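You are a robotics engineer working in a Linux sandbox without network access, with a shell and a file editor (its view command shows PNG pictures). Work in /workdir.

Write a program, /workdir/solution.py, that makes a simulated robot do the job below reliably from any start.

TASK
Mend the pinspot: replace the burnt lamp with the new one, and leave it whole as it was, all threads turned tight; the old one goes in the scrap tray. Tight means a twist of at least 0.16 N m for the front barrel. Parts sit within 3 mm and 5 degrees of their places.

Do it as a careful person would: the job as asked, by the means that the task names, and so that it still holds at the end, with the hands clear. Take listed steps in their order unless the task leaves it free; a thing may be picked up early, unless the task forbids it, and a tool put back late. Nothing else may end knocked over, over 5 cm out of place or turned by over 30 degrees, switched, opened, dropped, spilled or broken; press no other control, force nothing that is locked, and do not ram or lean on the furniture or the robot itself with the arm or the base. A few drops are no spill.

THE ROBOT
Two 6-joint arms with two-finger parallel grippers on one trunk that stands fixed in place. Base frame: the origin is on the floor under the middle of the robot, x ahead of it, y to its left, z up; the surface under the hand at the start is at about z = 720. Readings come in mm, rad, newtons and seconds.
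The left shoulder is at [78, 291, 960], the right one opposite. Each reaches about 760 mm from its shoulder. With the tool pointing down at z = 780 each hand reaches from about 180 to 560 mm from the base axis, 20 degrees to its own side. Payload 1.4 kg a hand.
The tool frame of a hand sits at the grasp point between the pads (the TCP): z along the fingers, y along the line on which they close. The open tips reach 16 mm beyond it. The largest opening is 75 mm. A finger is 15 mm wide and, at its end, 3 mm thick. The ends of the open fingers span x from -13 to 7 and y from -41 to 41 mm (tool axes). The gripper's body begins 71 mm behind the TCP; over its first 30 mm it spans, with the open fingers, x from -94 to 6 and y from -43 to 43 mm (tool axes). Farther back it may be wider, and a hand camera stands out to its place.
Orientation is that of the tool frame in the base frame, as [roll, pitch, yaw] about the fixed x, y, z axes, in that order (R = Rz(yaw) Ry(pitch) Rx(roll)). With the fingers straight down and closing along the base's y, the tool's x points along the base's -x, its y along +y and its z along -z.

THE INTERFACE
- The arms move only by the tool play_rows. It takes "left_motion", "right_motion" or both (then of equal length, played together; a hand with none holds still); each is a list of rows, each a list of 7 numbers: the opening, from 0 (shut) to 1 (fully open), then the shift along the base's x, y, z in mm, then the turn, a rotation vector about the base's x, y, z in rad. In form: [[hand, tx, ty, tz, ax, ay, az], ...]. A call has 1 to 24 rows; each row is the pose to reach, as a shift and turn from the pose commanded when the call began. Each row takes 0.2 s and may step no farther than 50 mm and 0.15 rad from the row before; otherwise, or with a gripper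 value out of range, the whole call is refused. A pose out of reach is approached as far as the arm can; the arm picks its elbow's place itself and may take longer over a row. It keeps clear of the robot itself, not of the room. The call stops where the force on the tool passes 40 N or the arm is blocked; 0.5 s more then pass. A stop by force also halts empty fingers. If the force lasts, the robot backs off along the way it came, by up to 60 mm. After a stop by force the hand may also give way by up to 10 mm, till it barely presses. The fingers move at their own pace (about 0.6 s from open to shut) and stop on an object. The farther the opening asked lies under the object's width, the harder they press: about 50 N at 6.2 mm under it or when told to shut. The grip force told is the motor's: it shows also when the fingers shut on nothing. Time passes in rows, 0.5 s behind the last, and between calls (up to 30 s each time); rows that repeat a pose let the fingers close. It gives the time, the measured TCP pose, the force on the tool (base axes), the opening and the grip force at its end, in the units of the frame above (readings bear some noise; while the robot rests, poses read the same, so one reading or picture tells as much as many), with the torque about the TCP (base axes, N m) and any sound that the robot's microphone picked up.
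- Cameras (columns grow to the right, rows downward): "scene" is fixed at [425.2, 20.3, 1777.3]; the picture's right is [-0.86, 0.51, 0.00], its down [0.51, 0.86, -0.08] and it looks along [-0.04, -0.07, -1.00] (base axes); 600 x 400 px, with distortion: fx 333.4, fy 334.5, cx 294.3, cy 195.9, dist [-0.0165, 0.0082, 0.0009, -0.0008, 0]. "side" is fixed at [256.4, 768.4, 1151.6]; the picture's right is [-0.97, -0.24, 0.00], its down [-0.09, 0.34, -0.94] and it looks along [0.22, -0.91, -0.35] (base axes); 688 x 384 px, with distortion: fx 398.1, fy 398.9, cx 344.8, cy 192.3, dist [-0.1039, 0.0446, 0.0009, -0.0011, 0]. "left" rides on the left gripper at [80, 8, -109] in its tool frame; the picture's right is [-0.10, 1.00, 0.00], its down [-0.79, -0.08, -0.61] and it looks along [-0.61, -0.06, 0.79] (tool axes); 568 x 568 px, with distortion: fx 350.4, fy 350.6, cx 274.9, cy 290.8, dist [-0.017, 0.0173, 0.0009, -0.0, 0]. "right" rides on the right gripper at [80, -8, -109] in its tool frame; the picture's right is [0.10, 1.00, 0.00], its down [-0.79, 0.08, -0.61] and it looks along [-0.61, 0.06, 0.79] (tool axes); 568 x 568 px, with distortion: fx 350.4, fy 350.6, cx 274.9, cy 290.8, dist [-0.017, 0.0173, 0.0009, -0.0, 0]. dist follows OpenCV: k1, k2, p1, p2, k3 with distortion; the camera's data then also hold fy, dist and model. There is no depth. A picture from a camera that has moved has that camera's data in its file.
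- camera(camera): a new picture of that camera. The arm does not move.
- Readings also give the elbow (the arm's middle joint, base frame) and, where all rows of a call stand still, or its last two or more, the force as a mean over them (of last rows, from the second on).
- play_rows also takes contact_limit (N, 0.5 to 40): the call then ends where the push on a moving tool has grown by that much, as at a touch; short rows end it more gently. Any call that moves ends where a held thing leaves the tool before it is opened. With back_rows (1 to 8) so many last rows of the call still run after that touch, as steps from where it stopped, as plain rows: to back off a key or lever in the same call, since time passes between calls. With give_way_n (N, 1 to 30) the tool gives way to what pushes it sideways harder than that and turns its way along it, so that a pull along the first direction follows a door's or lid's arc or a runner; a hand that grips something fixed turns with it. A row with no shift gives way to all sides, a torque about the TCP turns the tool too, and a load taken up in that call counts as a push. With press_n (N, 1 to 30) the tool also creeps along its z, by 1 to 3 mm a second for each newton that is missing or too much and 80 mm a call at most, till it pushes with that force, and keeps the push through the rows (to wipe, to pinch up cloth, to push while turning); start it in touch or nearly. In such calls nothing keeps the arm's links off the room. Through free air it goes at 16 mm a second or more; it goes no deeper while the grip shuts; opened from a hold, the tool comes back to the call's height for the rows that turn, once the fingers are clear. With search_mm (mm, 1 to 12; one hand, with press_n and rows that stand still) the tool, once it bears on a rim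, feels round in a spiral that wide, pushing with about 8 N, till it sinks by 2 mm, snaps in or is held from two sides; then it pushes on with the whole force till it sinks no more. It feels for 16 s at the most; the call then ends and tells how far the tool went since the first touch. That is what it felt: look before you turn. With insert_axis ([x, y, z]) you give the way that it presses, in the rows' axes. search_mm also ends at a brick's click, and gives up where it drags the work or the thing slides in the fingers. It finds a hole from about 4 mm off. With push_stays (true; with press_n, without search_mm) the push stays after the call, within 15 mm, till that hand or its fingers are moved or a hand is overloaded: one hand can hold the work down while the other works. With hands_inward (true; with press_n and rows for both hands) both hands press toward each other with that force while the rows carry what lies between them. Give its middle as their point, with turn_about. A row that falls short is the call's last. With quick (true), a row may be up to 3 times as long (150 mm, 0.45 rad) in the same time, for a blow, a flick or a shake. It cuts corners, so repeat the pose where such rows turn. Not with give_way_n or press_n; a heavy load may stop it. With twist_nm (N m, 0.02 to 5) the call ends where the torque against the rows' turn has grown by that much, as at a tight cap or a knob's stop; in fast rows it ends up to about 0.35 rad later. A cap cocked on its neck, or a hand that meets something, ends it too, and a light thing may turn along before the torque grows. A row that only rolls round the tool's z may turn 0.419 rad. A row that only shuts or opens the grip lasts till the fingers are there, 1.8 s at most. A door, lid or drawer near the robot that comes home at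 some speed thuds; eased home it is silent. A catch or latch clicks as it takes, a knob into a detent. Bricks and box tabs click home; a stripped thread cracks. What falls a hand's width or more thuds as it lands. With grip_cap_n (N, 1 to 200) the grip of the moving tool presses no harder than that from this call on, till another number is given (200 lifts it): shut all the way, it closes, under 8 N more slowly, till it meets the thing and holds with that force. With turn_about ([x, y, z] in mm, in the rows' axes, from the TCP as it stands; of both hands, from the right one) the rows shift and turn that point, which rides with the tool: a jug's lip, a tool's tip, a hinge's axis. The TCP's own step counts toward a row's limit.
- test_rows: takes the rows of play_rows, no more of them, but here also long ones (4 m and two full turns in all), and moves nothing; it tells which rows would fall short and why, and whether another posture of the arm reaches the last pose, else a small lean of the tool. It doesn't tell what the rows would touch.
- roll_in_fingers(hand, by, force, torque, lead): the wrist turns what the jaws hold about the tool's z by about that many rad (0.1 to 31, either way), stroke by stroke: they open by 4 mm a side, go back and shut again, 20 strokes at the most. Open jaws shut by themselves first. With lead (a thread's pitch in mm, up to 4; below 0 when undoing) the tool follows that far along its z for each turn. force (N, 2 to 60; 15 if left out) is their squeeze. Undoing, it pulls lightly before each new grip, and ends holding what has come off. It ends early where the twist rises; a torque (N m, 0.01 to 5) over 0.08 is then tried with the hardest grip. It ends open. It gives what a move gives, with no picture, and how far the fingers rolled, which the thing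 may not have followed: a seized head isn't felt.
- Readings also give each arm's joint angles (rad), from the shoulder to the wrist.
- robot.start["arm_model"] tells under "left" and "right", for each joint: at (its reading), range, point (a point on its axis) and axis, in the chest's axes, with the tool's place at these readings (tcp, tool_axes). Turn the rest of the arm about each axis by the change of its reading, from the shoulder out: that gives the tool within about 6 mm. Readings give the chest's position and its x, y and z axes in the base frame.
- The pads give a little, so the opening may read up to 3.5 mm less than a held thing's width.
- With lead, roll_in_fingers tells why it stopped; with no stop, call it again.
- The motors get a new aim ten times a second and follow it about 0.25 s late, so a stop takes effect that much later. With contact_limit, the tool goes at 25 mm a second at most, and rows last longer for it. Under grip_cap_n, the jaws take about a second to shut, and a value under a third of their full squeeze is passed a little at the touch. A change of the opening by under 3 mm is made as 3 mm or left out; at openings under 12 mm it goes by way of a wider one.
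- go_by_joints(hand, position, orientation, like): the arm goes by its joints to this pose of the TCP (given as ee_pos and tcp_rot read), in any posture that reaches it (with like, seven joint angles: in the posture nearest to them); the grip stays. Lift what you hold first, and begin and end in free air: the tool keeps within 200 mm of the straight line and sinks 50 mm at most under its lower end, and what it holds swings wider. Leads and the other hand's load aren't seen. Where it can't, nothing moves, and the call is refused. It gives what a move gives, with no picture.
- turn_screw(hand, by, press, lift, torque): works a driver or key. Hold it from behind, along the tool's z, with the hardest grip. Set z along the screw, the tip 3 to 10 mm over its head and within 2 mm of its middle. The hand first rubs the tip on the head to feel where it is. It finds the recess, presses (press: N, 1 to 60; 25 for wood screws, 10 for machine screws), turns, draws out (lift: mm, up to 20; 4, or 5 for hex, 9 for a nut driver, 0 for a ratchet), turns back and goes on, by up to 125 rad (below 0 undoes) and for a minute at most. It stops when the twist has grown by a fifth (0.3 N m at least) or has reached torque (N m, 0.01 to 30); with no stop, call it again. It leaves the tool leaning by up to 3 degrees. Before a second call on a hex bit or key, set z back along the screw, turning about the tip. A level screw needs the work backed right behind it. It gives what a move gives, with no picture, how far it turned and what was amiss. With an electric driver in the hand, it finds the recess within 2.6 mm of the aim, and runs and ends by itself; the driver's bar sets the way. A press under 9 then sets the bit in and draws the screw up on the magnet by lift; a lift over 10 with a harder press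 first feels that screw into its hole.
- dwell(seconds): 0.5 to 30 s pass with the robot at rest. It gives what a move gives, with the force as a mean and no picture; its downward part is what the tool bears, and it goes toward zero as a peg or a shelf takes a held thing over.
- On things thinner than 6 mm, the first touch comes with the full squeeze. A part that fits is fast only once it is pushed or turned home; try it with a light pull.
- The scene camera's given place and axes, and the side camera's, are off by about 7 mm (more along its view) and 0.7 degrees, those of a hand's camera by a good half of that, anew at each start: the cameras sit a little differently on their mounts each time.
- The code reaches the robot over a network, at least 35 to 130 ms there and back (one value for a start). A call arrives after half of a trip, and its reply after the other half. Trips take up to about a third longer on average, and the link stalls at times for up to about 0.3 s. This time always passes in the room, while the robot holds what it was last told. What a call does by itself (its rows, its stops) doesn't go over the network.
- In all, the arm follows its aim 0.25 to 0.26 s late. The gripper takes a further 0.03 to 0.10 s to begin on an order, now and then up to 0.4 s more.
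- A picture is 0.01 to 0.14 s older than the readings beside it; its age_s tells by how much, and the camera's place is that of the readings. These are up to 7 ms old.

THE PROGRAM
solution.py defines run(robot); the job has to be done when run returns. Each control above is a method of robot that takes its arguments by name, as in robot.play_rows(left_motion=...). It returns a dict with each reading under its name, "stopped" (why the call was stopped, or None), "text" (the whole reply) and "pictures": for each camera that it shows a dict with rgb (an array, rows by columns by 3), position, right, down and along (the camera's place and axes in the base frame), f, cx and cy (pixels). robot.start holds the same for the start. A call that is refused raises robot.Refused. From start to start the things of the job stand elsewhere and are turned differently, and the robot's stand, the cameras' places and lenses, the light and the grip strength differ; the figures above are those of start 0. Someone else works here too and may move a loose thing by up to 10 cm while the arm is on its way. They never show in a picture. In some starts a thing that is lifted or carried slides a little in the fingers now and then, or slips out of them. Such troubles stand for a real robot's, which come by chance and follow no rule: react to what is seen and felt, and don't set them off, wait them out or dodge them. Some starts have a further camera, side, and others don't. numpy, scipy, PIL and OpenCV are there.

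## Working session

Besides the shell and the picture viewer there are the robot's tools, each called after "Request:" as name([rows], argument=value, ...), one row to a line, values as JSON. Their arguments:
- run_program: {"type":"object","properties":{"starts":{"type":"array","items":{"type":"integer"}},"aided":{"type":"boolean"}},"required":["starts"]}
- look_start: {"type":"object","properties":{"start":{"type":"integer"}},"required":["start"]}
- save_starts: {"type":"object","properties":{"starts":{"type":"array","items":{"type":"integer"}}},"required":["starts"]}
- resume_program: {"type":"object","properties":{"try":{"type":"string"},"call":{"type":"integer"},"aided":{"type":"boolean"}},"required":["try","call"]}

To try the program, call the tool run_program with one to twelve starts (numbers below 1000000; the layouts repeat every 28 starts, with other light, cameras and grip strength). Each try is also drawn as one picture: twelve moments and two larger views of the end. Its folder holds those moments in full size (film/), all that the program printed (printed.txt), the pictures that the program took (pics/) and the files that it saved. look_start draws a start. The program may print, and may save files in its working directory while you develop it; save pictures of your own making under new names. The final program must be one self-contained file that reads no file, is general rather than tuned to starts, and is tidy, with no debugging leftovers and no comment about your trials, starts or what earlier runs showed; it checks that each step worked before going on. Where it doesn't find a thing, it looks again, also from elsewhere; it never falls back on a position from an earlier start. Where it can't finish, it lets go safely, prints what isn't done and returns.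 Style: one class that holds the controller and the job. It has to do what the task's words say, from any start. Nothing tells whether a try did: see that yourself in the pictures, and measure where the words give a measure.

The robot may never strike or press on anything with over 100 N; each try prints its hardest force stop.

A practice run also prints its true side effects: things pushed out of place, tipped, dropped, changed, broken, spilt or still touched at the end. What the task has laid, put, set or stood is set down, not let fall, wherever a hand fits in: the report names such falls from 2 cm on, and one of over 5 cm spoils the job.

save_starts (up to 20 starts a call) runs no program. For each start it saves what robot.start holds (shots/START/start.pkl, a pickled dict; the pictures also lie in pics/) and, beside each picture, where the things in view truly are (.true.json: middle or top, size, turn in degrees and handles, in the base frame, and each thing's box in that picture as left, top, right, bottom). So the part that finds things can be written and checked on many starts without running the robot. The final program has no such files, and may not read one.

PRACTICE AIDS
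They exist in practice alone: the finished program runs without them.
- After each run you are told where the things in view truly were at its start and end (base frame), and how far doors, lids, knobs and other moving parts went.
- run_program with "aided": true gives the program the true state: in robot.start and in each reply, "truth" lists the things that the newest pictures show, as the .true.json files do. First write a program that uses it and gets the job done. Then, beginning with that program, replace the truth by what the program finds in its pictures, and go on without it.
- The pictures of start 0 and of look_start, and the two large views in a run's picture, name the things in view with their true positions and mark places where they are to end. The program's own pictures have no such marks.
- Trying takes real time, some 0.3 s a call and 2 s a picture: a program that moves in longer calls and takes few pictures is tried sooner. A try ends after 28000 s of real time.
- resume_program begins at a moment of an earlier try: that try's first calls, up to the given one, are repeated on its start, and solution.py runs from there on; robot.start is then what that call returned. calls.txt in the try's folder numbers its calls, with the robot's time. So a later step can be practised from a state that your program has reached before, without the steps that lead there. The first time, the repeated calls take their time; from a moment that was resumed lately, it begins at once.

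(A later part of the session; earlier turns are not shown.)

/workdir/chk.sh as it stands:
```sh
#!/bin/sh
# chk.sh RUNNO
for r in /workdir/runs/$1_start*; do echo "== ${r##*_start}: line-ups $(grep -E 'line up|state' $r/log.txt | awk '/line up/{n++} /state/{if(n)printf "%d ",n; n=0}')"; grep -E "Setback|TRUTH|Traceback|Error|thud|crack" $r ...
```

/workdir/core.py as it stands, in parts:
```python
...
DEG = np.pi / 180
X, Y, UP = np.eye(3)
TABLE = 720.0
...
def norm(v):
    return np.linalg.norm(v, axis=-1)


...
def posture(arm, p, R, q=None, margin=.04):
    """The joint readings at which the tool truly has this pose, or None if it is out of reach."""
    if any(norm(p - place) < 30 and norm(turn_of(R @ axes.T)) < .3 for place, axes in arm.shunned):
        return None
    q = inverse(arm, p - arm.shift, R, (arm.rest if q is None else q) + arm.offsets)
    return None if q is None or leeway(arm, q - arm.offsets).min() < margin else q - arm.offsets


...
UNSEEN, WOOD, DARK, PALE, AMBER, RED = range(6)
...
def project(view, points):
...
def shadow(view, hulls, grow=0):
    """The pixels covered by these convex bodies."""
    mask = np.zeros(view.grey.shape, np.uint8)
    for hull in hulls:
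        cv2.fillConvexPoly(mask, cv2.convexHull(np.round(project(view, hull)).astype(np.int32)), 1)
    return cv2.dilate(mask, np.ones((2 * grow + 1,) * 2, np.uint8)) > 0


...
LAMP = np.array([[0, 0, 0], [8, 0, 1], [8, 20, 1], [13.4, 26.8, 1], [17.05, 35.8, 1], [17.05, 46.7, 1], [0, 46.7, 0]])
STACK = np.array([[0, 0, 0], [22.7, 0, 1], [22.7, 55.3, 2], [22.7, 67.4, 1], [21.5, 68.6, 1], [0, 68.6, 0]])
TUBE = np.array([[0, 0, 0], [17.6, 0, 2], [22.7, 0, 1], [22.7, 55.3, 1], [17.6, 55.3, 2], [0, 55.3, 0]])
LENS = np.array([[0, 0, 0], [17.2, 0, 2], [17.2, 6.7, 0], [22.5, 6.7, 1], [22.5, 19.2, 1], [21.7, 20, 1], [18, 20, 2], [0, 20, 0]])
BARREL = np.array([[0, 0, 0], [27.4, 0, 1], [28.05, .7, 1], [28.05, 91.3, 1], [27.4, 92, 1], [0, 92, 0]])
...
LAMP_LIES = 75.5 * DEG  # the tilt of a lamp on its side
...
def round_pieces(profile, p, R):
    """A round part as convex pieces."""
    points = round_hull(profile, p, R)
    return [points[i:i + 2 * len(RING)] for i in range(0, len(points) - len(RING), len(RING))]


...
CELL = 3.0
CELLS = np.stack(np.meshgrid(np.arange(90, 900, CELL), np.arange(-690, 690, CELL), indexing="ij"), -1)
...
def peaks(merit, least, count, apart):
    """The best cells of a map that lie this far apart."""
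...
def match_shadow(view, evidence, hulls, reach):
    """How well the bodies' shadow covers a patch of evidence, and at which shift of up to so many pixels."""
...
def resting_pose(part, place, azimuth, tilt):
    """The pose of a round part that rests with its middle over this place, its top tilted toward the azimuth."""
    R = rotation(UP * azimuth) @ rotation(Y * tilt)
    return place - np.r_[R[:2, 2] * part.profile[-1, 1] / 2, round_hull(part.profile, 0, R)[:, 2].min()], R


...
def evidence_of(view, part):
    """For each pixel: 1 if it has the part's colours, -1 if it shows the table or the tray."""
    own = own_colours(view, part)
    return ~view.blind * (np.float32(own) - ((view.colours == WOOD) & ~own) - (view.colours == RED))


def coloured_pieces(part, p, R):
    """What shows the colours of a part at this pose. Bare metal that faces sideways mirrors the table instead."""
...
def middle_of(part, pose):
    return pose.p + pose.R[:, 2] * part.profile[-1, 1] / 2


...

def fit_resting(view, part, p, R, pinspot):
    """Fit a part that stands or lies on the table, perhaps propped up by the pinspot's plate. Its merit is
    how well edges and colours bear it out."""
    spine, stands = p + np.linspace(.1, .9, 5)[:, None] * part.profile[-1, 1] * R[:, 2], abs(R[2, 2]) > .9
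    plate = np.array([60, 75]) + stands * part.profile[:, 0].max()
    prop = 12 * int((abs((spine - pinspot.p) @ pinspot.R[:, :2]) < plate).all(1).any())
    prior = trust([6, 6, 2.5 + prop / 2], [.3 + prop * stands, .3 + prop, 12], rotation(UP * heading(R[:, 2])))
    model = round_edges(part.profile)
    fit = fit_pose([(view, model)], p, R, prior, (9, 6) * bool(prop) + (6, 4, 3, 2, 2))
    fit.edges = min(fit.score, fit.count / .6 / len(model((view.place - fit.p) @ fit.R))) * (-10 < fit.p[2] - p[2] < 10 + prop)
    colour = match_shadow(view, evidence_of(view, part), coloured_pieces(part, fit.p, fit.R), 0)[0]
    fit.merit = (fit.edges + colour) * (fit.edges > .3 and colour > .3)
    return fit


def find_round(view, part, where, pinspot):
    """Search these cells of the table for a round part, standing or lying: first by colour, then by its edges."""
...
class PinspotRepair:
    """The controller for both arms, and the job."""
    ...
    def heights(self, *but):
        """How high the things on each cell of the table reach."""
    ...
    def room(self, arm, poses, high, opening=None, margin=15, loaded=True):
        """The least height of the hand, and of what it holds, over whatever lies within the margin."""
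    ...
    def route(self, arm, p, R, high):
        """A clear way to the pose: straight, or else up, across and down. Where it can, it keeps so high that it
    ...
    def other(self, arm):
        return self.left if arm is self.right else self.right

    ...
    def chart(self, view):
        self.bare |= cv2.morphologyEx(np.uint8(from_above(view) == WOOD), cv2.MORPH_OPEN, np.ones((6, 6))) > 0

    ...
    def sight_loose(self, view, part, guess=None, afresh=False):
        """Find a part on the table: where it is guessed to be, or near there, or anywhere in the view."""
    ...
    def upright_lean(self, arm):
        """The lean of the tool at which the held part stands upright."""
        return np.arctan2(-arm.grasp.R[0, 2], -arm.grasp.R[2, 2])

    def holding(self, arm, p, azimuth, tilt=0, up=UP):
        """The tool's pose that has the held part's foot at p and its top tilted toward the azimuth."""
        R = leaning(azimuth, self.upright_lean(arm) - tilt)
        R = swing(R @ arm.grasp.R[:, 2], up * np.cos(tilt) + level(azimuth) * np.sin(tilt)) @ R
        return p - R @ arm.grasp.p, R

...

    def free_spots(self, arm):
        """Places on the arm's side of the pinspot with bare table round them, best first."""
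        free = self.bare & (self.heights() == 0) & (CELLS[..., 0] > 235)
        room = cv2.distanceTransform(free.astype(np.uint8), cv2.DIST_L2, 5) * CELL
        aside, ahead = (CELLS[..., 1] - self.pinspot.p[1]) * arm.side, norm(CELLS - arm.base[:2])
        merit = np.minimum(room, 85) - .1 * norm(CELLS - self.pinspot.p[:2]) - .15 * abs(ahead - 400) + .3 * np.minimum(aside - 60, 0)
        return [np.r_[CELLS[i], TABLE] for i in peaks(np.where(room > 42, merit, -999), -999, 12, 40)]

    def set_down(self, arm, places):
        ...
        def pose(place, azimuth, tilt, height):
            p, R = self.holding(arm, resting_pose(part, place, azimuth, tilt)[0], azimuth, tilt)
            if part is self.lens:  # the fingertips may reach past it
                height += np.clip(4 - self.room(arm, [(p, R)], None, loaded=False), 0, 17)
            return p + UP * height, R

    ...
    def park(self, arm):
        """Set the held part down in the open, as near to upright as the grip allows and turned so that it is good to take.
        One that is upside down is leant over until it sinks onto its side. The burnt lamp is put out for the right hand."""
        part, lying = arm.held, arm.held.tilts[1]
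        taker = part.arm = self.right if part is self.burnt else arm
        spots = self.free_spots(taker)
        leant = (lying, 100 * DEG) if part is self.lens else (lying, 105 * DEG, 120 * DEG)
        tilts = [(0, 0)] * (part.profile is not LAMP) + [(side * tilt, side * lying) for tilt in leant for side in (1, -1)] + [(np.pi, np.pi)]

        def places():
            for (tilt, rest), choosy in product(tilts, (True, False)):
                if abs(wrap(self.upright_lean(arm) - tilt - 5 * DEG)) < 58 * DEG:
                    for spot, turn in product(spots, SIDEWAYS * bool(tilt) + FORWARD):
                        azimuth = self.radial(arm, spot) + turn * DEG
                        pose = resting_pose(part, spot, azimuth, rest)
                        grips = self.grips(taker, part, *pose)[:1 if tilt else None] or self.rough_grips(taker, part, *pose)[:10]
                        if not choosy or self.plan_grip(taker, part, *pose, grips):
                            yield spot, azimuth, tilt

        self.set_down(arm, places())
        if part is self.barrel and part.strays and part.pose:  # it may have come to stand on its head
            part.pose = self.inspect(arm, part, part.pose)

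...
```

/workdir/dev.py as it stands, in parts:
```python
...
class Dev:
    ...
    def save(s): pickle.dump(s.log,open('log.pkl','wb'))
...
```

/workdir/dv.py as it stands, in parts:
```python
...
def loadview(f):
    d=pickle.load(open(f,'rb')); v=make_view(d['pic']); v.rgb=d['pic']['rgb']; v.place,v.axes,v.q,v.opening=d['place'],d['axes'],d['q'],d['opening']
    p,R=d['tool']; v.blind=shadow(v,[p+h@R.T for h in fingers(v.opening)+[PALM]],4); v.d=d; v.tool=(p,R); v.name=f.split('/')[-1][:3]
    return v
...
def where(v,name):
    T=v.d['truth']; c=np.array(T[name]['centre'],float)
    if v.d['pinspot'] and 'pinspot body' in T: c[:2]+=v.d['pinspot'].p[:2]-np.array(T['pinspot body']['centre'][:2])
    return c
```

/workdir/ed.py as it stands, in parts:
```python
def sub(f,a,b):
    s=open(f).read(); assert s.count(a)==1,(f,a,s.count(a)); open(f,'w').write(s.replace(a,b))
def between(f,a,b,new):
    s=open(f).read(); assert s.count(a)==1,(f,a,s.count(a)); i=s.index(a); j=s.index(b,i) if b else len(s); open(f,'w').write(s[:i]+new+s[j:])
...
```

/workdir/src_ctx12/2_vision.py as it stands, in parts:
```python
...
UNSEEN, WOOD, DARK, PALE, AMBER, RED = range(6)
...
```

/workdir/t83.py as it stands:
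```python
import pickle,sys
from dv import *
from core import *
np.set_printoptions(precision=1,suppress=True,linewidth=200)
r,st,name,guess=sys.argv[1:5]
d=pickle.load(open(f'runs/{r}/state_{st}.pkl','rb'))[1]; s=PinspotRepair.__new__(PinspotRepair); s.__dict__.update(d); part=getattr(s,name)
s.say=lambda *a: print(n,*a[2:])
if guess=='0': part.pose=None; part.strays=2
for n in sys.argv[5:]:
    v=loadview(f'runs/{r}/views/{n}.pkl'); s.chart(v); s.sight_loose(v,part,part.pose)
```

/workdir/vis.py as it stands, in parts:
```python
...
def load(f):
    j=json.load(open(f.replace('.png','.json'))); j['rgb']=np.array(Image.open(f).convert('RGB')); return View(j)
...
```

```bash
cd /workdir; cp cand_086.py solution.py; ./chk.sh 087 12
```

```text
== 180: line-ups 
     18 Setback: there is no place to set the tube with the lens down.
== 200: line-ups 2 2 2 
      1      219 heard thud
      1 Setback: the burnt lamp slipped out of the fingers.
== 201: line-ups 
      1      229 heard thud
      1 Setback: the burnt lamp slipped out of the fingers.
      1 Setback: the right hand finds no way to grip the burnt lamp.
      1       254 TRUTH new lamp [445.0, 225.0, 733.0] -> [442.0, 226.0, 762.0] tilt 76
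      1 Setback: there is no place to set the burnt lamp down.
      1       256 TRUTH new lamp [443.0, 226.0, 763.0] -> [443.0, 61.0, 937.0] tilt 36
     14 Setback: there is no place to set the burnt lamp down.
      1       296 TRUTH new lamp [439.0, 60.0, 937.0] -> [228.0, 395.0, 932.0] tilt 49
      1 Setback: there is no place to set the burnt lamp down.
== 202: line-ups 3 2 2 
      1 Setback: the burnt lamp slipped out of the fingers.
      1       229 TRUTH front barrel [380.0, -196.0, 766.0] -> [432.0, -207.0, 766.0] tilt 0
      1 Setback: the right arm has no clear way to [ 339. -135.  803.].
== 203: line-ups 
      1      237 heard thud
      1 Setback: the burnt lamp slipped out of the fingers.
      1 Setback: the right hand finds no way to grip the burnt lamp.
      1       262 TRUTH new lamp [493.0, 204.0, 733.0] -> [491.0, 204.0, 759.0] tilt 75
      1 Setback: there is no place to set the burnt lamp down.
      1       264 TRUTH new lamp [492.0, 204.0, 759.0] -> [469.0, 147.0, 904.0] tilt 68
      1       265 TRUTH new lamp [469.0, 147.0, 904.0] -> [449.0, 58.0, 951.0] tilt 50
     14 Setback: there is no place to set the burnt lamp down.
      1       305 TRUTH new lamp [449.0, 58.0, 947.0] -> [331.0, 221.0, 944.0] tilt 57
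      1       306 TRUTH new lamp [331.0, 221.0, 944.0] -> [207.0, 395.0, 941.0] tilt 64
      1 Setback: there is no place to set the burnt lamp down.
== 204: line-ups 3 2 2 
      1 Setback: the burnt lamp slipped out of the fingers.
== 205: line-ups 3 2 2 
      1      221 heard thud
      1 Setback: the burnt lamp slipped out of the fingers.
      1       337 TRUTH front barrel [401.0, -127.0, 766.0] -> [314.0, -110.0, 766.0] tilt 0
      1 Setback: the front barrel is not where it was.
== 206: line-ups 3 2 2 
      1      218 heard thud
      1 Setback: the burnt lamp slipped out of the fingers.
```

```bash
cd /workdir; grep -v "stroke\|pull" runs/087_start180/log.txt | sed -n 1,60p | cut -c1-190; echo; sed -n '/PRACTICE/,$p' runs/087_start201/log.txt | head -50 | cut -c1-190
```

```text
[35 t65 c7] left ready [-0.1  0.   0.6  1.3 -0.7 -0.2] [498.3  25.9 720. ]
[35 t65 c7] state ['burnt lamp', 'tube with the lens', 'front barrel'] held [None, None] scrapped False tight False
[37 t69 c9]   loose new lamp (array([614.7, 154.8, 730. ]), array([-0.9,  0.3,  0.3]), 0.69, np.float64(1.49))
[39 t76 c10]   loose new lamp (array([615.5, 155.7, 729.3]), array([-0.9,  0.4,  0.3]), 0.66, np.float64(1.49))
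[39 t76 c10] state ['burnt lamp', 'tube with the lens', 'front barrel'] held [None, None] scrapped False tight False
[70 t137 c16] right ready [0.8 0.2 0.2 1.7 4.2 0.6] [498.3  25.9 720. ]
[70 t137 c16] state ['burnt lamp', 'tube with the lens', 'front barrel'] held [None, None] scrapped False tight False
[78 t151 c16]   at grip [0.3 0.7 0.1]
[159 t337 c19]   grasp 0.88 [25.8  0.3 40.9] [-29.2  -0.2 -49.3] 
[159 t337 c19]   lifted 48.1
[159 t337 c19] state ['burnt lamp', 'tube with the lens'] held [None, 'front barrel'] scrapped False tight False
[161 t343 c19]   grasp 0.92 [25.5  0.3 40.7] [-28.   -0.3 -50. ] 
[163 t348 c19]   at spot [2.7 2.3 1.3]
[167 t354 c19]   loose front barrel (array([ 426.9, -128.9,  765.1]), array([0., 0., 1.]), 0.9, np.float64(1.73))
[167 t354 c19] state ['burnt lamp', 'tube with the lens'] held [None, None] scrapped False tight False
[173 t367 c20]   at grip [-3.  -2.3 -8.3]
[177 t373 c20]   grasp 0.94 [ 2.6 -0.  12.5] [-18.   -0.1 -54.4] 
[177 t373 c20]   lifted 35.5
[177 t373 c20] state ['burnt lamp'] held [None, 'tube with the lens'] scrapped False tight False
[177 t373 c22] 
Setback: there is no place to set the tube with the lens down.
[180 t380 c25] 
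Setback: there is no place to set the tube with the lens down.
[183 t385 c27] 
Setback: there is no place to set the tube with the lens down.
[186 t389 c28] 
Setback: there is no place to set the tube with the lens down.
[189 t394 c30] 
Setback: there is no place to set the tube with the lens down.
[192 t398 c32] 
Setback: there is no place to set the tube with the lens down.
[195 t403 c35] 
Setback: there is no place to set the tube with the lens down.
[198 t408 c37] 
Setback: there is no place to set the tube with the lens down.
[201 t413 c39] 
Setback: there is no place to set the tube with the lens down.
[204 t417 c42] 
Setback: there is no place to set the tube with the lens down.
[207 t422 c44] 
Setback: there is no place to set the tube with the lens down.
[210 t428 c46] 
Setback: there is no place to set the tube with the lens down.
[213 t432 c49] 
Setback: there is no place to set the tube with the lens down.
[216 t437 c51] 
Setback: there is no place to set the tube with the lens down.
[219 t442 c53] 
Setback: there is no place to set the tube with the lens down.
[222 t447 c56] 
Setback: there is no place to set the tube with the lens down.
Setback: there is no place to set the tube with the lens down.
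Setback: there is no place to set the tube with the lens down.
Not done: taking the burnt lamp out, scrapping it, plugging the new lamp in, putting tube and lens back, screwing the front barrel on tight.

[228 t479 c22] PRACTICE DROP at [501.2  27.6 918. ]
     229 heard thud
[234 t494 c23] 
Setback: the burnt lamp slipped out of the fingers.
[238 t502 c24]   fell back? 0.25 20 -2.9 0.55
[240 t506 c26]   loose burnt lamp (array([447.4, 219.1, 730.1]), array([ 0.5, -0.8,  0.3]), 0.64, np.float64(1.29))
[242 t513 c29]   loose burnt lamp (array([446.4, 226.5, 734.4]), array([ 0.5, -0.9,  0.3]), 0.75, np.float64(1.27))
[242 t513 c29] state [] held [None, None] scrapped False tight False
[242 t513 c31] 
Setback: the right hand finds no way to grip the burnt lamp.
[248 t532 c32]   loose burnt lamp (array([444.4, 225. , 734.8]), array([ 0.5, -0.8,  0.3]), 0.77, np.float64(1.51))
[252 t540 c32]   at grip [-1.7  1.3 -2.8]
      254 TRUTH new lamp [445.0, 225.0, 733.0] -> [442.0, 226.0, 762.0] tilt 76
[254 t544 c32] state [] held ['burnt lamp', None] scrapped False tight False
[254 t544 c38] 
Setback: there is no place to set the burnt lamp down.
      256 TRUTH new lamp [443.0, 226.0, 763.0] -> [443.0, 61.0, 937.0] tilt 36
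[257 t556 c44] 
Setback: there is no place to set the burnt lamp down.
[260 t564 c50] 
Setback: there is no place to set the burnt lamp down.
[263 t573 c55] 
Setback: there is no place to set the burnt lamp down.
[266 t580 c60] 
Setback: there is no place to set the burnt lamp down.
[269 t587 c65] 
Setback: there is no place to set the burnt lamp down.
[272 t595 c71] 
Setback: there is no place to set the burnt lamp down.
[275 t603 c76] 
Setback: there is no place to set the burnt lamp down.
[278 t610 c81] 
Setback: there is no place to set the burnt lamp down.
[281 t618 c87] 
Setback: there is no place to set the burnt lamp down.
[284 t626 c92] 
Setback: there is no place to set the burnt lamp down.
[287 t634 c96] 
Setback: there is no place to set the burnt lamp down.
[290 t641 c103] 
Setback: there is no place to set the burnt lamp down.
[293 t650 c108] 
Setback: there is no place to set the burnt lamp down.
Setback: there is no place to set the burnt lamp down.
      296 TRUTH new lamp [439.0, 60.0, 937.0] -> [228.0, 395.0, 932.0] tilt 49
Setback: there is no place to set the burnt lamp down.
Not done: scrapping it, plugging the new lamp in, putting tube and lens back, screwing the front barrel on tight.
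```

```bash
cd /workdir; sed -n '/PRACTICE/,$p' runs/087_start203/log.txt | head -40 | cut -c1-190; ls runs/087_start203/*.pkl runs/087_start180/*.pkl runs/087_start201/*.pkl | tr '\n' ' '; cat t60.py; cat dv.py
```

```text
[236 t490 c23] PRACTICE DROP at [518.4  22.2 914.2]
     237 heard thud
[242 t503 c24] 
Setback: the burnt lamp slipped out of the fingers.
[245 t510 c24]   fell back? 0.18 14 -0.2 0.37
[247 t513 c27]   loose burnt lamp (array([510.6, 191.3, 731.9]), array([-0.2,  0.9,  0.3]), 0.64, np.float64(1.22))
[249 t520 c29]   loose burnt lamp (array([512.9, 199.4, 735.6]), array([-0.2,  0.9,  0.3]), 0.72, np.float64(1.31))
[249 t520 c29] state [] held [None, None] scrapped False tight False
[249 t520 c32] 
Setback: the right hand finds no way to grip the burnt lamp.
[255 t540 c33]   loose burnt lamp (array([507.8, 198.2, 729.9]), array([-0.2,  0.9,  0.3]), 0.72, np.float64(1.5))
[257 t543 c33]   loose burnt lamp (array([507.6, 197.6, 731. ]), array([-0.2,  0.9,  0.3]), 0.75, np.float64(1.5))
[260 t550 c34]   at grip [-0.5 -0.3 -2.2]
      262 TRUTH new lamp [493.0, 204.0, 733.0] -> [491.0, 204.0, 759.0] tilt 75
[262 t554 c34] state [] held ['burnt lamp', None] scrapped False tight False
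[262 t554 c45] 
Setback: there is no place to set the burnt lamp down.
      264 TRUTH new lamp [492.0, 204.0, 759.0] -> [469.0, 147.0, 904.0] tilt 68
      265 TRUTH new lamp [469.0, 147.0, 904.0] -> [449.0, 58.0, 951.0] tilt 50
[266 t574 c52] 
Setback: there is no place to set the burnt lamp down.
[269 t584 c60] 
Setback: there is no place to set the burnt lamp down.
[272 t594 c68] 
Setback: there is no place to set the burnt lamp down.
[275 t604 c76] 
Setback: there is no place to set the burnt lamp down.
[278 t615 c84] 
Setback: there is no place to set the burnt lamp down.
[281 t625 c91] 
Setback: there is no place to set the burnt lamp down.
[284 t634 c99] 
Setback: there is no place to set the burnt lamp down.
[287 t645 c107] 
Setback: there is no place to set the burnt lamp down.
[290 t655 c116] 
Setback: there is no place to set the burnt lamp down.
[293 t666 c125] 
Setback: there is no place to set the burnt lamp down.
[296 t678 c135] 
runs/087_start180/state_159.pkl runs/087_start180/state_167.pkl runs/087_start180/state_177.pkl runs/087_start180/state_35.pkl runs/087_start180/state_39.pkl runs/087_start180/state_70.pkl runs/087_start201/state_170.pkl runs/087_start201/state_178.pkl runs/087_start201/state_188.pkl runs/087_start201/state_197.pkl runs/087_start201/state_225.pkl runs/087_start201/state_242.pkl runs/087_start201/state_254.pkl runs/087_start201/state_33.pkl runs/087_start201/state_37.pkl runs/087_start201/state_68.pkl runs/087_start203/state_179.pkl runs/087_start203/state_187.pkl runs/087_start203/state_197.pkl runs/087_start203/state_205.pkl runs/087_start203/state_233.pkl runs/087_start203/state_249.pkl runs/087_start203/state_262.pkl runs/087_start203/state_33.pkl runs/087_start203/state_37.pkl runs/087_start203/state_68.pkl from dv import *
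import sys
ims=[]
for a in sys.argv[2:]:
    run,ns=a.split(':')
    for n in ns.split(','):
        v=loadview(f'runs/{run}/views/{int(n):03d}.pkl'); ims.append(label(cv2.resize(canvas(v,1),(int(sys.argv[1]),)*2,interpolation=cv2.INTER_AREA)[::-1,::-1],run[9:]+':'+n))
sheet(ims,1200//int(sys.argv[1]))
"""dev helpers"""
import pickle,json,glob
from core import *
from PIL import Image
np.set_printoptions(precision=2,suppress=True,linewidth=170)
def canvas(v,s=2,gamma=.7): return cv2.resize(((np.clip(v.rgb,0,255)/255.)**gamma*255).astype(np.uint8),None,fx=s,fy=s,interpolation=cv2.INTER_CUBIC)
def dots(im,us,col=(0,255,0),s=2):
    for u in us:
        if abs(u).max()<5000: cv2.circle(im,(int(round((u[0]+.5)*s-.5)),int(round((u[1]+.5)*s-.5))),1,col,-1)
def overlay(v,items,s=2,size=None,pad=15,rot=True):
    """items: (model,p,R)"""
    im=canvas(v,s); U=[]
    for m,p,R in items:
        P,u,n,k=image_edges(v,m,p,R)
        if not len(u): continue
        d,ok=find_edges(v,u,n,k,2); ok&=abs(d)<1
        dots(im,u[ok],(0,255,0),s); dots(im,u[~ok],(255,0,0),s); U.append(u)
    if U and size:
        U=np.vstack(U); c=(U.min(0)+U.max(0))/2; w=max((U.max(0)-U.min(0)).max()/2+pad,30)
        M=np.array([[size/(2*w*s),0,size/2-c[0]*size/(2*w)],[0,size/(2*w*s),size/2-c[1]*size/(2*w)]])
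        im=cv2.warpAffine(im,M,(size,size),flags=cv2.INTER_AREA)
    elif size: im=cv2.resize(im,(size,size),interpolation=cv2.INTER_AREA)
    return im[::-1,::-1] if rot else im
def sheet(ims,cols,f='/workdir/v/a.png'):
    H=max(i.shape[0] for i in ims);W=max(i.shape[1] for i in ims); cols=min(cols,len(ims))
    o=np.zeros((H*((len(ims)+cols-1)//cols),W*cols,3),np.uint8)
    for k,i in enumerate(ims): o[k//cols*H:k//cols*H+i.shape[0],k%cols*W:k%cols*W+i.shape[1]]=i
    Image.fromarray(o).save(f)
def loadpic(f):
    j=json.load(open(f.replace('.png','.json'))); j['rgb']=np.array(Image.open(f).convert('RGB')); return j

def loadview(f):
    d=pickle.load(open(f,'rb')); v=make_view(d['pic']); v.rgb=d['pic']['rgb']; v.place,v.axes,v.q,v.opening=d['place'],d['axes'],d['q'],d['opening']
    p,R=d['tool']; v.blind=shadow(v,[p+h@R.T for h in fingers(v.opening)+[PALM]],4); v.d=d; v.tool=(p,R); v.name=f.split('/')[-1][:3]
    return v
def views(run): return [loadview(f) for f in sorted(glob.glob(f'/workdir/runs/{run}/views/*.pkl'))]
def label(im,t):
    im=np.ascontiguousarray(im); cv2.putText(im,str(t),(4,16),0,.5,(255,255,0),1,cv2.LINE_AA); return im
PAL=np.array([[0,0,0],[170,130,70],[50,50,90],[255,255,255],[255,200,0],[255,0,0]],np.uint8)
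def crop(im,u,w,size,s=1):
    M=np.array([[size/(2*w*s),0,size/2-u[0]*size/(2*w)],[0,size/(2*w*s),size/2-u[1]*size/(2*w)]])
    return cv2.warpAffine(im,M,(size,size),flags=cv2.INTER_LINEAR)[::-1,::-1]
def where(v,name):
    T=v.d['truth']; c=np.array(T[name]['centre'],float)
    if v.d['pinspot'] and 'pinspot body' in T: c[:2]+=v.d['pinspot'].p[:2]-np.array(T['pinspot body']['centre'][:2])
    return c
```

```bash
cd /workdir; cat > t90.py <<'E'
import pickle,sys
from dv import *
from core import *
from collections import Counter
np.set_printoptions(precision=1,suppress=True,linewidth=200)
r,st,an=sys.argv[1:4]
d=pickle.load(open(f'runs/{r}/state_{st}.pkl','rb'))[1]; s=PinspotRepair.__new__(PinspotRepair); s.__dict__.update(d); s.say=print
arm=getattr(s,an); part=arm.held
print(part.name,'grasp',arm.grasp.p,arm.grasp.R[:,2],'lean',s.upright_lean(arm)/DEG,'opening',arm.opening,'at',arm.p,'pin',s.pinspot.p, 'tray',s.tray.p)
print('spots',[x[:2] for x in s.free_spots(arm)], [x[:2] for x in s.free_spots(s.other(arm))])
def set_down(arm,places):
    high=s.heights(part); C=Counter()
    def pose(place, azimuth, tilt, height):
        p, R = s.holding(arm, resting_pose(part, place, azimuth, tilt)[0], azimuth, tilt)
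        return p + UP * height, R
    arm.goal=arm.q
    for t in places:
        p,R=pose(*t,0)
        why='posture' if posture(arm,p,R,margin=.08) is None else 'room %d'%s.room(arm,[(p,R)],high,arm.opening+18,9,False) if s.room(arm,[(p,R)],high,arm.opening+18,9,False)<=2 else 'back' if posture(arm,p-R[:,2]*35+UP*25,R,margin=0) is None else 'route' if not s.route(arm,*pose(*t,40),high) else 'OK'
        C[(round(t[2]/DEG),why)]+=1
    print(C)
s.set_down=set_down
s.park(arm)
high=s.heights(part); im=np.uint8(np.dstack([np.clip(high*3,0,255),s.bare*120,s.bare*60]))[::-1,::-1]
Image.fromarray(cv2.resize(im,None,fx=2,fy=2,interpolation=0)).save('v/a.png')
E
python3 t90.py 087_start180 177 right; python3 t90.py 087_start203 262 left;  python3 t90.py 087_start201 254 left
```

```text
tube with the lens grasp [ 2.6 -0.  12.5] [-0.3 -0.  -0.9] lean 18.259213973514186 opening 43.9 at [493.6  24.1 874.6] pin [497.4  27.3 719.5] tray [ 513. -312.  720.]
spots [array([363., -45.]), array([ 540., -138.]), array([366.,  -3.]), array([ 579., -129.]), array([345., -81.]), array([ 609., -156.]), array([ 615., -111.]), array([ 366., -219.]), array([ 420., -471.]), array([ 369., -318.]), array([ 510., -168.]), array([ 375., -360.])] [array([444., 189.]), array([486., 189.]), array([405., 180.]), array([372., 156.]), array([357., 105.]), array([405., 222.]), array([366.,  66.]), array([387., 258.]), array([369., 198.]), array([444., 414.]), array([387., 306.]), array([396., 348.])]
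Counter({(0, 'room -4'): 76, (0, 'posture'): 20, (0, 'room -19'): 12, (0, 'room -7'): 4, (0, 'room -32'): 4, (0, 'room -13'): 4})
burnt lamp grasp [38.2 -0.  12.4] [-1.   0.  -0.2] lean 75.59828482994195 opening 33.3 at [502.2 212.9 762.9] pin [521.6  19.9 719.7] tray [ 411. -189.  720.]
spots [array([414., 168.]), array([381., 117.]), array([387.,  75.]), array([405., 207.]), array([408., 249.]), array([414., 291.]), array([450., 387.]), array([423., 333.]), array([441., 426.]), array([411., 372.]), array([453., 153.]), array([486., 405.])] [array([ 456., -351.]), array([ 450., -393.]), array([ 498., -342.]), array([ 564., -252.]), array([ 417., -360.]), array([ 489., -381.]), array([ 438., -432.]), array([ 534., -324.]), array([ 561., -294.]), array([ 411., -402.]), array([ 603., -243.]), array([ 480., -420.])]
Counter({(76, 'posture'): 158, (105, 'posture'): 158, (120, 'posture'): 158})
burnt lamp grasp [32.2  0.  24.1] [-0.9  0.  -0.5] lean 59.50344574360115 opening 33.2 at [448.8 212.9 772.4] pin [505.2  26.4 719.6] tray [ 444. -195.  720.]
spots [array([366., 111.]), array([378., 150.]), array([372.,  69.]), array([552., 189.]), array([570., 228.]), array([435., 438.]), array([387., 321.]), array([411., 399.]), array([393., 363.]), array([420., 477.]), array([369., 189.]), array([516., 165.])] [array([ 594., -234.]), array([ 576., -276.]), array([ 555., -321.]), array([ 420., -477.]), array([ 594., -117.]), array([ 594., -312.]), array([ 564., -360.]), array([ 393., -507.]), array([ 384., -459.]), array([ 618., -279.]), array([ 600., -192.]), array([ 462., -483.])]
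Counter({(76, 'posture'): 147, (105, 'posture'): 147, (0, 'posture'): 114, (0, 'room -76'): 4, (0, 'room -32'): 2})
```

```bash
cd /workdir; cat > t91.py <<'E'
import pickle,sys,random
from dv import *
from core import *
from multiprocessing import Pool
part=Record(name='x',profile=LAMP,colours=(PALE,DARK),tilts=(0,LAMP_LIES,np.pi))
def one(f):
    try: v=loadview(f)
    except Exception: return []
    out=[]
    if not v.d['pinspot'] or v.d['held']: return out
    for name in ('burnt lamp','new lamp'):
        t=v.d['truth'].get(name)
        if not t or t['centre'][2]>765: continue
        c=where(v,name); u=project(v,c)
        if not (30<u[0]<538 and 30<u[1]<538) or v.blind[int(u[1]),int(u[0])] or norm(c-v.place)>520: continue
        part.name=name
        fits=find_round(v,part,(norm(CELLS-c[:2])<25)*1,v.d['pinspot'])
        if not fits: continue
        fit=max(fits,key=lambda x:x.merit)
        if norm(middle_of(part,fit)-c)>18: continue
        m=shadow(v,round_pieces(np.maximum(LAMP,[0,27,0]),fit.p,fit.R))&~v.blind; col=v.colours[m]
        out.append((name,f,float((col==DARK).mean()),float((col==PALE).mean()),float(np.median(v.grey[m])),round(fit.R[2,2],1),int(norm(c-v.place)),round(float(fit.merit),2)))
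    return out
if __name__=='__main__':
    fs=[f for r in ('087','085','081','076','075','074','073') for f in glob.glob(f'runs/{r}_start*/views/*.pkl')]
    random.seed(0); random.shuffle(fs); print(len(fs))
    with Pool(8) as P: R=[x for o in P.map(one,fs[:2500],20) for x in o]
    pickle.dump(R,open('v/lampstats.pkl','wb'))
    for name in ('burnt lamp','new lamp'):
        A=np.array([r[2:5] for r in R if r[0]==name]); print(name,len(A)); print(np.percentile(A,[0,1,5,25,50,75,95,99,100],axis=0).T)
E
nproc; timeout 560 python3 t91.py
```

```text
2
5045
burnt lamp 99
[[ 0.38  0.4   0.49  0.66  0.73  0.81  0.88  0.93  0.93]
 [ 0.    0.    0.    0.    0.    0.    0.09  0.14  0.14]
 [17.85 19.75 22.79 28.07 30.6  33.63 37.57 39.12 39.72]]
new lamp 406
[[  0.     0.     0.     0.     0.01   0.03   0.06   0.15   0.43]
 [  0.41   0.48   0.57   0.63   0.69   0.75   0.83   0.93   0.94]
 [ 72.21  92.36 102.57 125.52 140.01 153.5  168.23 178.52 210.35]]
```

```bash
cd /workdir; ls runs/087_start180/views | tail -22 | tr '\n' ' '; sed -n 165,178p runs/087_start180/calls.txt; sed -n 1,195p src/2_vision.py | grep -n "def make_view" -A32; grep -h "at grip" runs/08[57]_start*/log.txt | sed 's/.*at grip//' | tr -d '[]' | awk '{z=$3; if(z<-4.5||z>4.5)print}' | tr '\n' ';'; grep -h "at grip" runs/08[57]_start*/log.txt | wc -l
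```

```text
142.pkl 150.pkl 159.pkl 161.pkl 167.pkl 169.pkl 177.pkl 180.pkl 183.pkl 186.pkl 189.pkl 192.pkl 195.pkl 198.pkl 201.pkl 204.pkl 207.pkl 210.pkl 213.pkl 216.pkl 219.pkl 222.pkl 165 350.9 s play_rows
166 353.8 s play_rows
167 353.9 s camera
168 358.3 s play_rows
169 358.5 s camera
170 361.0 s play_rows
171 363.9 s play_rows
172 365.3 s play_rows
173 366.7 s play_rows
174 368.6 s play_rows
175 369.9 s play_rows
176 373.4 s play_rows
177 373.5 s camera
178 376.8 s play_rows
26:def make_view(picture, wood=.4):
27-    rgb = cv2.GaussianBlur(np.asarray(picture["rgb"], np.float32), (0, 0), .6)
28-    warmth = cv2.GaussianBlur(rgb[..., 0] - rgb[..., 2], (0, 0), .6)
29-    axes = np.array([picture["right"], picture["down"], picture["along"]], float).T
30-    colours, wood = sort_colours(rgb, wood)
31-    return Record(grey=rgb.mean(2), warmth=warmth, colours=colours, wood=wood, blind=np.zeros(rgb.shape[:2], bool),
32-                  place=np.array(picture["position"], float), axes=Rotation.from_matrix(axes).as_matrix(),
33-                  focal=np.array([picture["f"], picture.get("fy", picture["f"])]),
34-                  centre=np.array([picture["cx"], picture["cy"]]),
35-                  dist=np.array(picture.get("dist", [0] * 5), float))
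36-
37-
38-def project(view, points):
39-    local = (points - view.place) @ view.axes
40-    depth = np.maximum(local[..., 2], 1e-3)
41-    x, y = np.clip(local[..., 0] / depth, -9, 9), np.clip(local[..., 1] / depth, -9, 9)
42-    k1, k2, p1, p2, k3 = view.dist
43-    r2 = np.minimum(x * x + y * y, 2.5)
44-    gain = 1 + r2 * (k1 + r2 * (k2 + r2 * k3))
45-    return np.stack([x * gain + 2 * p1 * x * y + p2 * (r2 + 2 * x * x),
46-                     y * gain + 2 * p2 * x * y + p1 * (r2 + 2 * y * y)], -1) * view.focal + view.centre
47-
48-
49-def sight(view, pixel, height):
50-    """The point at this height that the pixel shows."""
51-    plain = (np.reshape(pixel, (1, 1, 2)) - view.centre) / view.focal
52-    ray = view.axes @ np.r_[cv2.undistortPoints(plain, np.eye(3), view.dist).ravel(), 1]
53-    return view.place + ray * (height - view.place[2]) / ray[2]
54-
55-
56-def pick(image, pixels, outside=0):
57-    """The image's values at the nearest pixels."""
58-    i = np.round(pixels).astype(int)
 -3.  -2.3 -8.3;127
```

```bash
cd /workdir; python3 - <<'E'
import pickle,numpy as np
R=pickle.load(open('v/lampstats.pkl','rb'))
for name,sg in (('burnt lamp',1),('new lamp',-1)):
    L=sorted([r for r in R if r[0]==name],key=lambda r:sg*(r[2]-r[3]))
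    for r in L[:5]: print(name,r[1][5:],round(r[2],2),round(r[3],2),r[5:])
    print('upside',[(round(r[2],2),round(r[3],2)) for r in L if r[5]<-.8][:12])
E
python3 t60.py 600 087_start180:169,177
```

```text
burnt lamp 076_start127/views/281.pkl 0.38 0.0 (np.float64(0.3), 412, 1.2)
burnt lamp 087_start205/views/343.pkl 0.4 0.0 (np.float64(0.3), 340, 1.17)
burnt lamp 081_start157/views/598.pkl 0.44 0.0 (np.float64(0.3), 480, 1.32)
burnt lamp 075_start12136/views/280.pkl 0.45 0.0 (np.float64(0.3), 498, 1.33)
burnt lamp 081_start157/views/280.pkl 0.47 0.0 (np.float64(0.3), 383, 1.41)
upside [(0.67, 0.03), (0.88, 0.0)]
new lamp 081_start152/views/188.pkl 0.43 0.41 (np.float64(0.3), 384, 1.07)
new lamp 075_start4128/views/189.pkl 0.36 0.48 (np.float64(0.3), 391, 1.23)
new lamp 085_start171/views/072.pkl 0.33 0.57 (np.float64(0.3), 438, 1.03)
new lamp 076_start127/views/186.pkl 0.24 0.55 (np.float64(0.3), 350, 1.05)
new lamp 081_start155/views/315.pkl 0.04 0.42 (np.float64(0.3), 409, 1.1)
upside []
```

View /workdir/v/a.png

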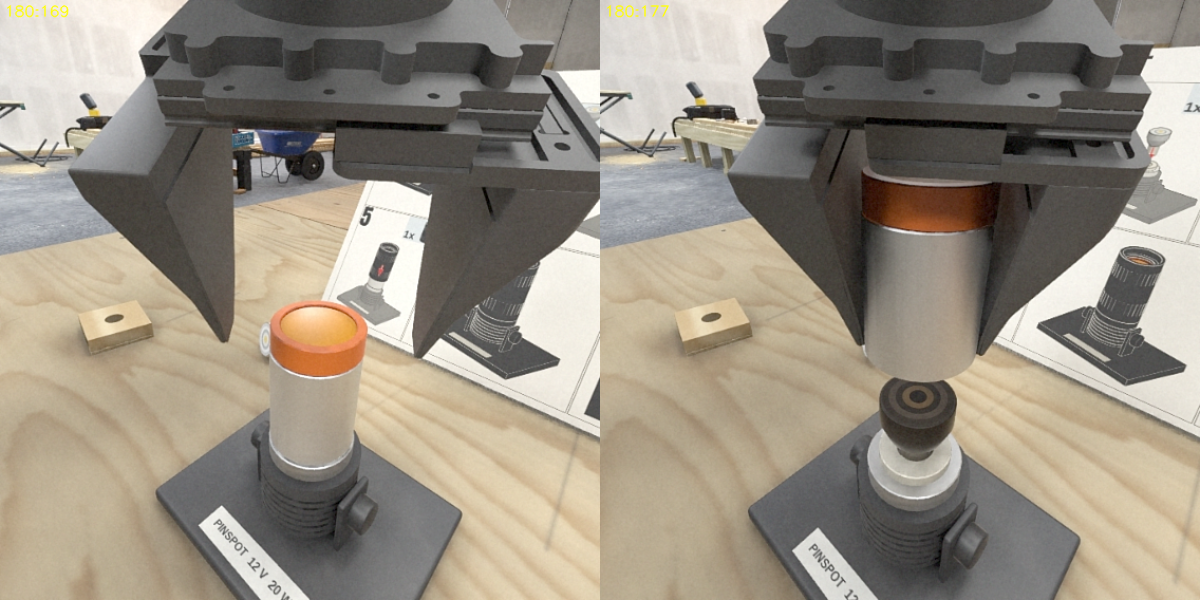

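```bash
cd /workdir; python3 - <<'E'
from ed import *
sub(J,'''            if part is self.lens:  # the fingertips may reach past it
''','''            if part.profile is not LAMP:  # the fingertips may reach past its foot
''')
between(J,'''    def free_spots(self, arm):''','''    def set_down(''','''    def free_spots(self, arm, taker):
        """Places for both these arms with bare table round them, best first. An arm alone keeps to its side of the pinspot."""
        free = self.bare & (self.heights() == 0) & (CELLS[..., 0] > 235)
        room = cv2.distanceTransform(free.astype(np.uint8), cv2.DIST_L2, 5) * CELL
        ahead = np.maximum(norm(CELLS - arm.base[:2]), norm(CELLS - taker.base[:2]))
        across = np.maximum(60 - (CELLS[..., 1] - self.pinspot.p[1]) * arm.side, 0) * (taker is arm)
        merit = np.minimum(room, 85) - .1 * norm(CELLS - self.pinspot.p[:2]) - .15 * abs(ahead - 400) - .3 * across
        return [np.r_[CELLS[i], TABLE] for i in peaks(np.where(room > 42, merit, -999), -999, 12, 40)]

''')
sub(J,"spots = self.free_spots(taker)","spots = self.free_spots(arm, taker)")
sub(J,'''for side in (1, -1)] + [(np.pi, np.pi)]
''','''for side in (1, -1)]
        tilts += [(np.pi, np.pi), (self.upright_lean(arm) - 20 * DEG, lying)]  # at the last, any way that suits the hand
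''')
sub(M,'''def fit_resting(view, part, p, R, pinspot):''','''def looks_burnt(view, p, R):
    """Is the bulb of a lamp at this pose dark?"""
    bulb, stem = (shadow(view, round_pieces(profile, p, R)) for profile in (np.maximum(LAMP, [0, 27, 0]), np.minimum(LAMP, [8, 20, 0])))
    colours = view.colours[bulb & ~stem & ~view.blind & (view.colours != UNSEEN)]
    return np.sum(colours == DARK) - np.sum(colours == PALE) > .2 * len(colours)


def fit_resting(view, part, p, R, pinspot):''')
sub(M,'''    colour = match_shadow(view, evidence_of(view, part), coloured_pieces(part, fit.p, fit.R), 0)[0]
''','''    if part.profile is LAMP and looks_burnt(view, fit.p, fit.R) != (part.name == "burnt lamp"):
        fit.edges = 0
    colour = match_shadow(view, evidence_of(view, part), coloured_pieces(part, fit.p, fit.R), 0)[0]
''')
E
./build.sh; sed -i 's/^print(.spots.*$//' t90.py; python3 t90.py 087_start180 177 right; python3 t90.py 087_start203 262 left;  python3 t90.py 087_start201 254 left; sed -n 1,25p src/2_vision.py; python3 t83.py 087_start201 225 burnt 0 238 240 242;  python3 t83.py 087_start203 233 burnt 0 245 247 249
```

```text
tube with the lens grasp [ 2.6 -0.  12.5] [-0.3 -0.  -0.9] lean 18.259213973514186 opening 43.9 at [493.6  24.1 874.6] pin [497.4  27.3 719.5] tray [ 513. -312.  720.]
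Counter({(-2, 'room -3'): 95, (0, 'room -4'): 76, (-2, 'posture'): 25, (0, 'posture'): 20, (-2, 'room -23'): 15, (0, 'room -19'): 12, (-2, 'room -16'): 8, (0, 'room -7'): 4, (0, 'room -32'): 4, (0, 'room -13'): 4, (-2, 'room -9'): 4, (-2, 'room -32'): 2, (-2, 'room -7'): 1, (-2, 'room -38'): 1, (-2, 'room -20'): 1})
burnt lamp grasp [38.2 -0.  12.4] [-1.   0.  -0.2] lean 75.59828482994195 opening 33.3 at [502.2 212.9 762.9] pin [521.6  19.9 719.7] tray [ 411. -189.  720.]
Counter({(56, 'OK'): 103, (76, 'OK'): 96, (120, 'posture'): 74, (105, 'posture'): 56, (105, 'OK'): 51, (120, 'room 0'): 34, (76, 'posture'): 11, (56, 'posture'): 8, (76, 'room -5'): 5, (105, 'room -2'): 5, (76, 'room -65'): 4, (76, 'room -72'): 4, (56, 'room 0'): 4, (105, 'room -61'): 3, (120, 'room -33'): 3, (120, 'room -4'): 3, (120, 'room -15'): 3, (56, 'room -6'): 3, (76, 'room -25'): 2, (76, 'room -51'): 2, (105, 'room -77'): 2, (105, 'room -11'): 2, (120, 'room -92'): 2, (120, 'room -82'): 2, (120, 'room -1'): 2, (56, 'room -38'): 2, (56, 'room -46'): 2, (56, 'room -29'): 2, (56, 'route'): 2, (76, 'room -7'): 1, (76, 'room -13'): 1, (76, 'room -32'): 1, (76, 'room -27'): 1, (76, 'room -24'): 1, (76, 'room -14'): 1, (76, 'room -42'): 1, (76, 'room -37'): 1, (105, 'room -54'): 1, (105, 'room -63'): 1, (105, 'room -29'): 1, (105, 'room -43'): 1, (105, 'room -26'): 1, (105, 'room -4'): 1, (105, 'back'): 1, (105, 'room 1'): 1, (105, 'room -73'): 1, (105, 'room -12'): 1, (105, 'room -46'): 1, (105, 'room -81'): 1, (105, 'room -41'): 1, (120, 'room -18'): 1, (120, 'room -28'): 1, (120, 'room -77'): 1, (120, 'room -63'): 1, (120, 'room -83'): 1, (120, 'room -52'): 1, (120, 'room -13'): 1, (120, 'room -37'): 1, (120, 'room -20'): 1, (56, 'room -21'): 1, (56, 'room -31'): 1, (56, 'room -18'): 1, (56, 'room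 -26'): 1, (56, 'room -55'): 1, (56, 'room -36'): 1})
burnt lamp grasp [32.2  0.  24.1] [-0.9  0.  -0.5] lean 59.50344574360115 opening 33.2 at [448.8 212.9 772.4] pin [505.2  26.4 719.6] tray [ 444. -195.  720.]
Counter({(40, 'OK'): 93, (105, 'posture'): 87, (0, 'room 0'): 51, (76, 'OK'): 51, (76, 'posture'): 42, (0, 'room -2'): 26, (40, 'posture'): 15, (105, 'room 0'): 13, (76, 'room -32'): 9, (0, 'posture'): 6, (76, 'room -16'): 6, (105, 'room -33'): 5, (0, 'room -76'): 4, (0, 'room -95'): 4, (76, 'room -69'): 4, (40, 'back'): 4, (0, 'room -34'): 3, (0, 'room -18'): 3, (76, 'room -75'): 3, (76, 'room -2'): 3, (105, 'room -63'): 3, (105, 'room -5'): 3, (105, 'room -19'): 3, (40, 'room 1'): 3, (40, 'room -6'): 3, (0, 'room -56'): 2, (0, 'room -46'): 2, (0, 'room -41'): 2, (0, 'room -58'): 2, (0, 'room -32'): 2, (0, 'room -13'): 2, (76, 'room -53'): 2, (76, 'room -43'): 2, (76, 'room -29'): 2, (105, 'room -91'): 2, (105, 'room -24'): 2, (105, 'room -17'): 2, (40, 'room -28'): 2, (40, 'room -18'): 2, (40, 'room -21'): 2, (0, 'room -17'): 1, (76, 'room -25'): 1, (76, 'room -14'): 1, (76, 'room -48'): 1, (76, 'room -64'): 1, (76, 'room -23'): 1, (76, 'room -80'): 1, (76, 'room 0'): 1, (76, 'back'): 1, (76, 'room -18'): 1, (105, 'room -29'): 1, (105, 'room -14'): 1, (105, 'room -46'): 1, (105, 'room -12'): 1, (105, 'room -3'): 1, (105, 'room -82'): 1, (105, 'room -32'): 1, (105, 'room -84'): 1, (105, 'room -4'): 1, (105, 'room -75'): 1, (105, 'room -79'): 1, (105, 'room -72'): 1, (105, 'room -23'): 1, (40, 'room -38'): 1, (40, 'room -30'): 1, (40, 'room 0'): 1, (40, 'room -1'): 1, (40, 'room -55'): 1, (40, 'room -32'): 1, (40, 'room -47'): 1, (40, 'room -37'): 1, (40, 'room -7'): 1})

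# ---------------------------------------------------------------- pictures and edge fitting
# An edge sample is a row: point (3), tangent (3), outward direction (3), kind of step.

BRIGHTER, DARKER, ANY = 1, -1, 0  # what the outside of an edge is, beside its inside
UNSEEN, WOOD, DARK, PALE, AMBER, RED = range(6)


def sort_colours(rgb, warmth):
    """Name each pixel's colour, taking the picture's wood, of about this warmth, as the measure of its light and cast."""
    logs = np.log(cv2.GaussianBlur(rgb, (0, 0), .8) + 6)
    warm, red, grey = logs[..., 0] - logs[..., 2], logs[..., 0] - logs[..., 1], rgb.mean(2)
    redness, light = warmth / 3, 135
    for width in (.15, .1, .1):
        wood = (abs(warm - warmth) < width) & (grey > 60) & (red < .3)
        if wood.sum() > 5000:
            warmth, redness, light = (np.median(x[wood]) for x in (warm, red, grey))
    colours = np.where(grey < .62 * light, DARK, PALE)
    colours[(warm > warmth - .17) & (grey > .3 * light)] = WOOD
    lit = rgb[..., 0] > .35 * light
    colours[lit & (warm > warmth + .55)] = AMBER
    colours[lit & (red > redness + .25) & (warm - warmth < 1.3 * (red - redness))] = RED
    return colours.astype(np.uint8), warmth


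238 (array([446.9, 226.8, 731.2]), array([ 0.5, -0.8,  0.3]), 0.8, np.float64(1.47))
240 (array([447.4, 219.1, 730.1]), array([ 0.5, -0.8,  0.3]), 0.64, np.float64(1.29))
242 (array([446.4, 226.5, 734.4]), array([ 0.5, -0.9,  0.3]), 0.75, np.float64(1.27))
245 (array([513.2, 199.4, 732. ]), array([-0.2,  0.9,  0.3]), 0.72, np.float64(1.33))
247 (array([510.6, 191.3, 731.9]), array([-0.2,  0.9,  0.3]), 0.64, np.float64(1.22))
249 (array([512.9, 199.4, 735.6]), array([-0.2,  0.9,  0.3]), 0.72, np.float64(1.31))
```

```bash
cd /workdir; cat > t92.py <<'E'
"""load a state with live constants"""
import pickle,sys
from dv import *
from core import *
import core
np.set_printoptions(precision=1,suppress=True,linewidth=200)
def load(r,st):
    d=pickle.load(open(f'runs/{r}/state_{st}.pkl','rb'))[1]; s=PinspotRepair.__new__(PinspotRepair); s.__dict__.update(d); s.say=lambda *a:None
    for k,P in dict(barrel=BARREL,stack=STACK,tube=TUBE,lens=LENS,lamp=LAMP,burnt=LAMP).items(): getattr(s,k).profile=P
    return s
if __name__=='__main__':
    r,st,name,guess=sys.argv[1:5]; s=load(r,st); part=getattr(s,name)
    s.say=lambda *a: print(n,*a[2:])
    if guess=='0': part.pose=None; part.strays=2
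    for n in sys.argv[5:]:
        v=loadview(f'runs/{r}/views/{n}.pkl'); s.chart(v); s.sight_loose(v,part,part.pose)
E
python3 t92.py 087_start201 225 burnt 0 238 240 242 248;  python3 t92.py 087_start203 233 burnt 0 245 247 249 255 257; python3 t60.py 400 087_start201:238,240,248 087_start203:245,247,255
```

```text
238 (array([581. ,   6.7, 733. ]), array([ 0. , -1. ,  0.3]), 0.8, np.float64(1.14))
240 None
242 None
248 None
245 None
247 None
249 None
255 None
257 None
```

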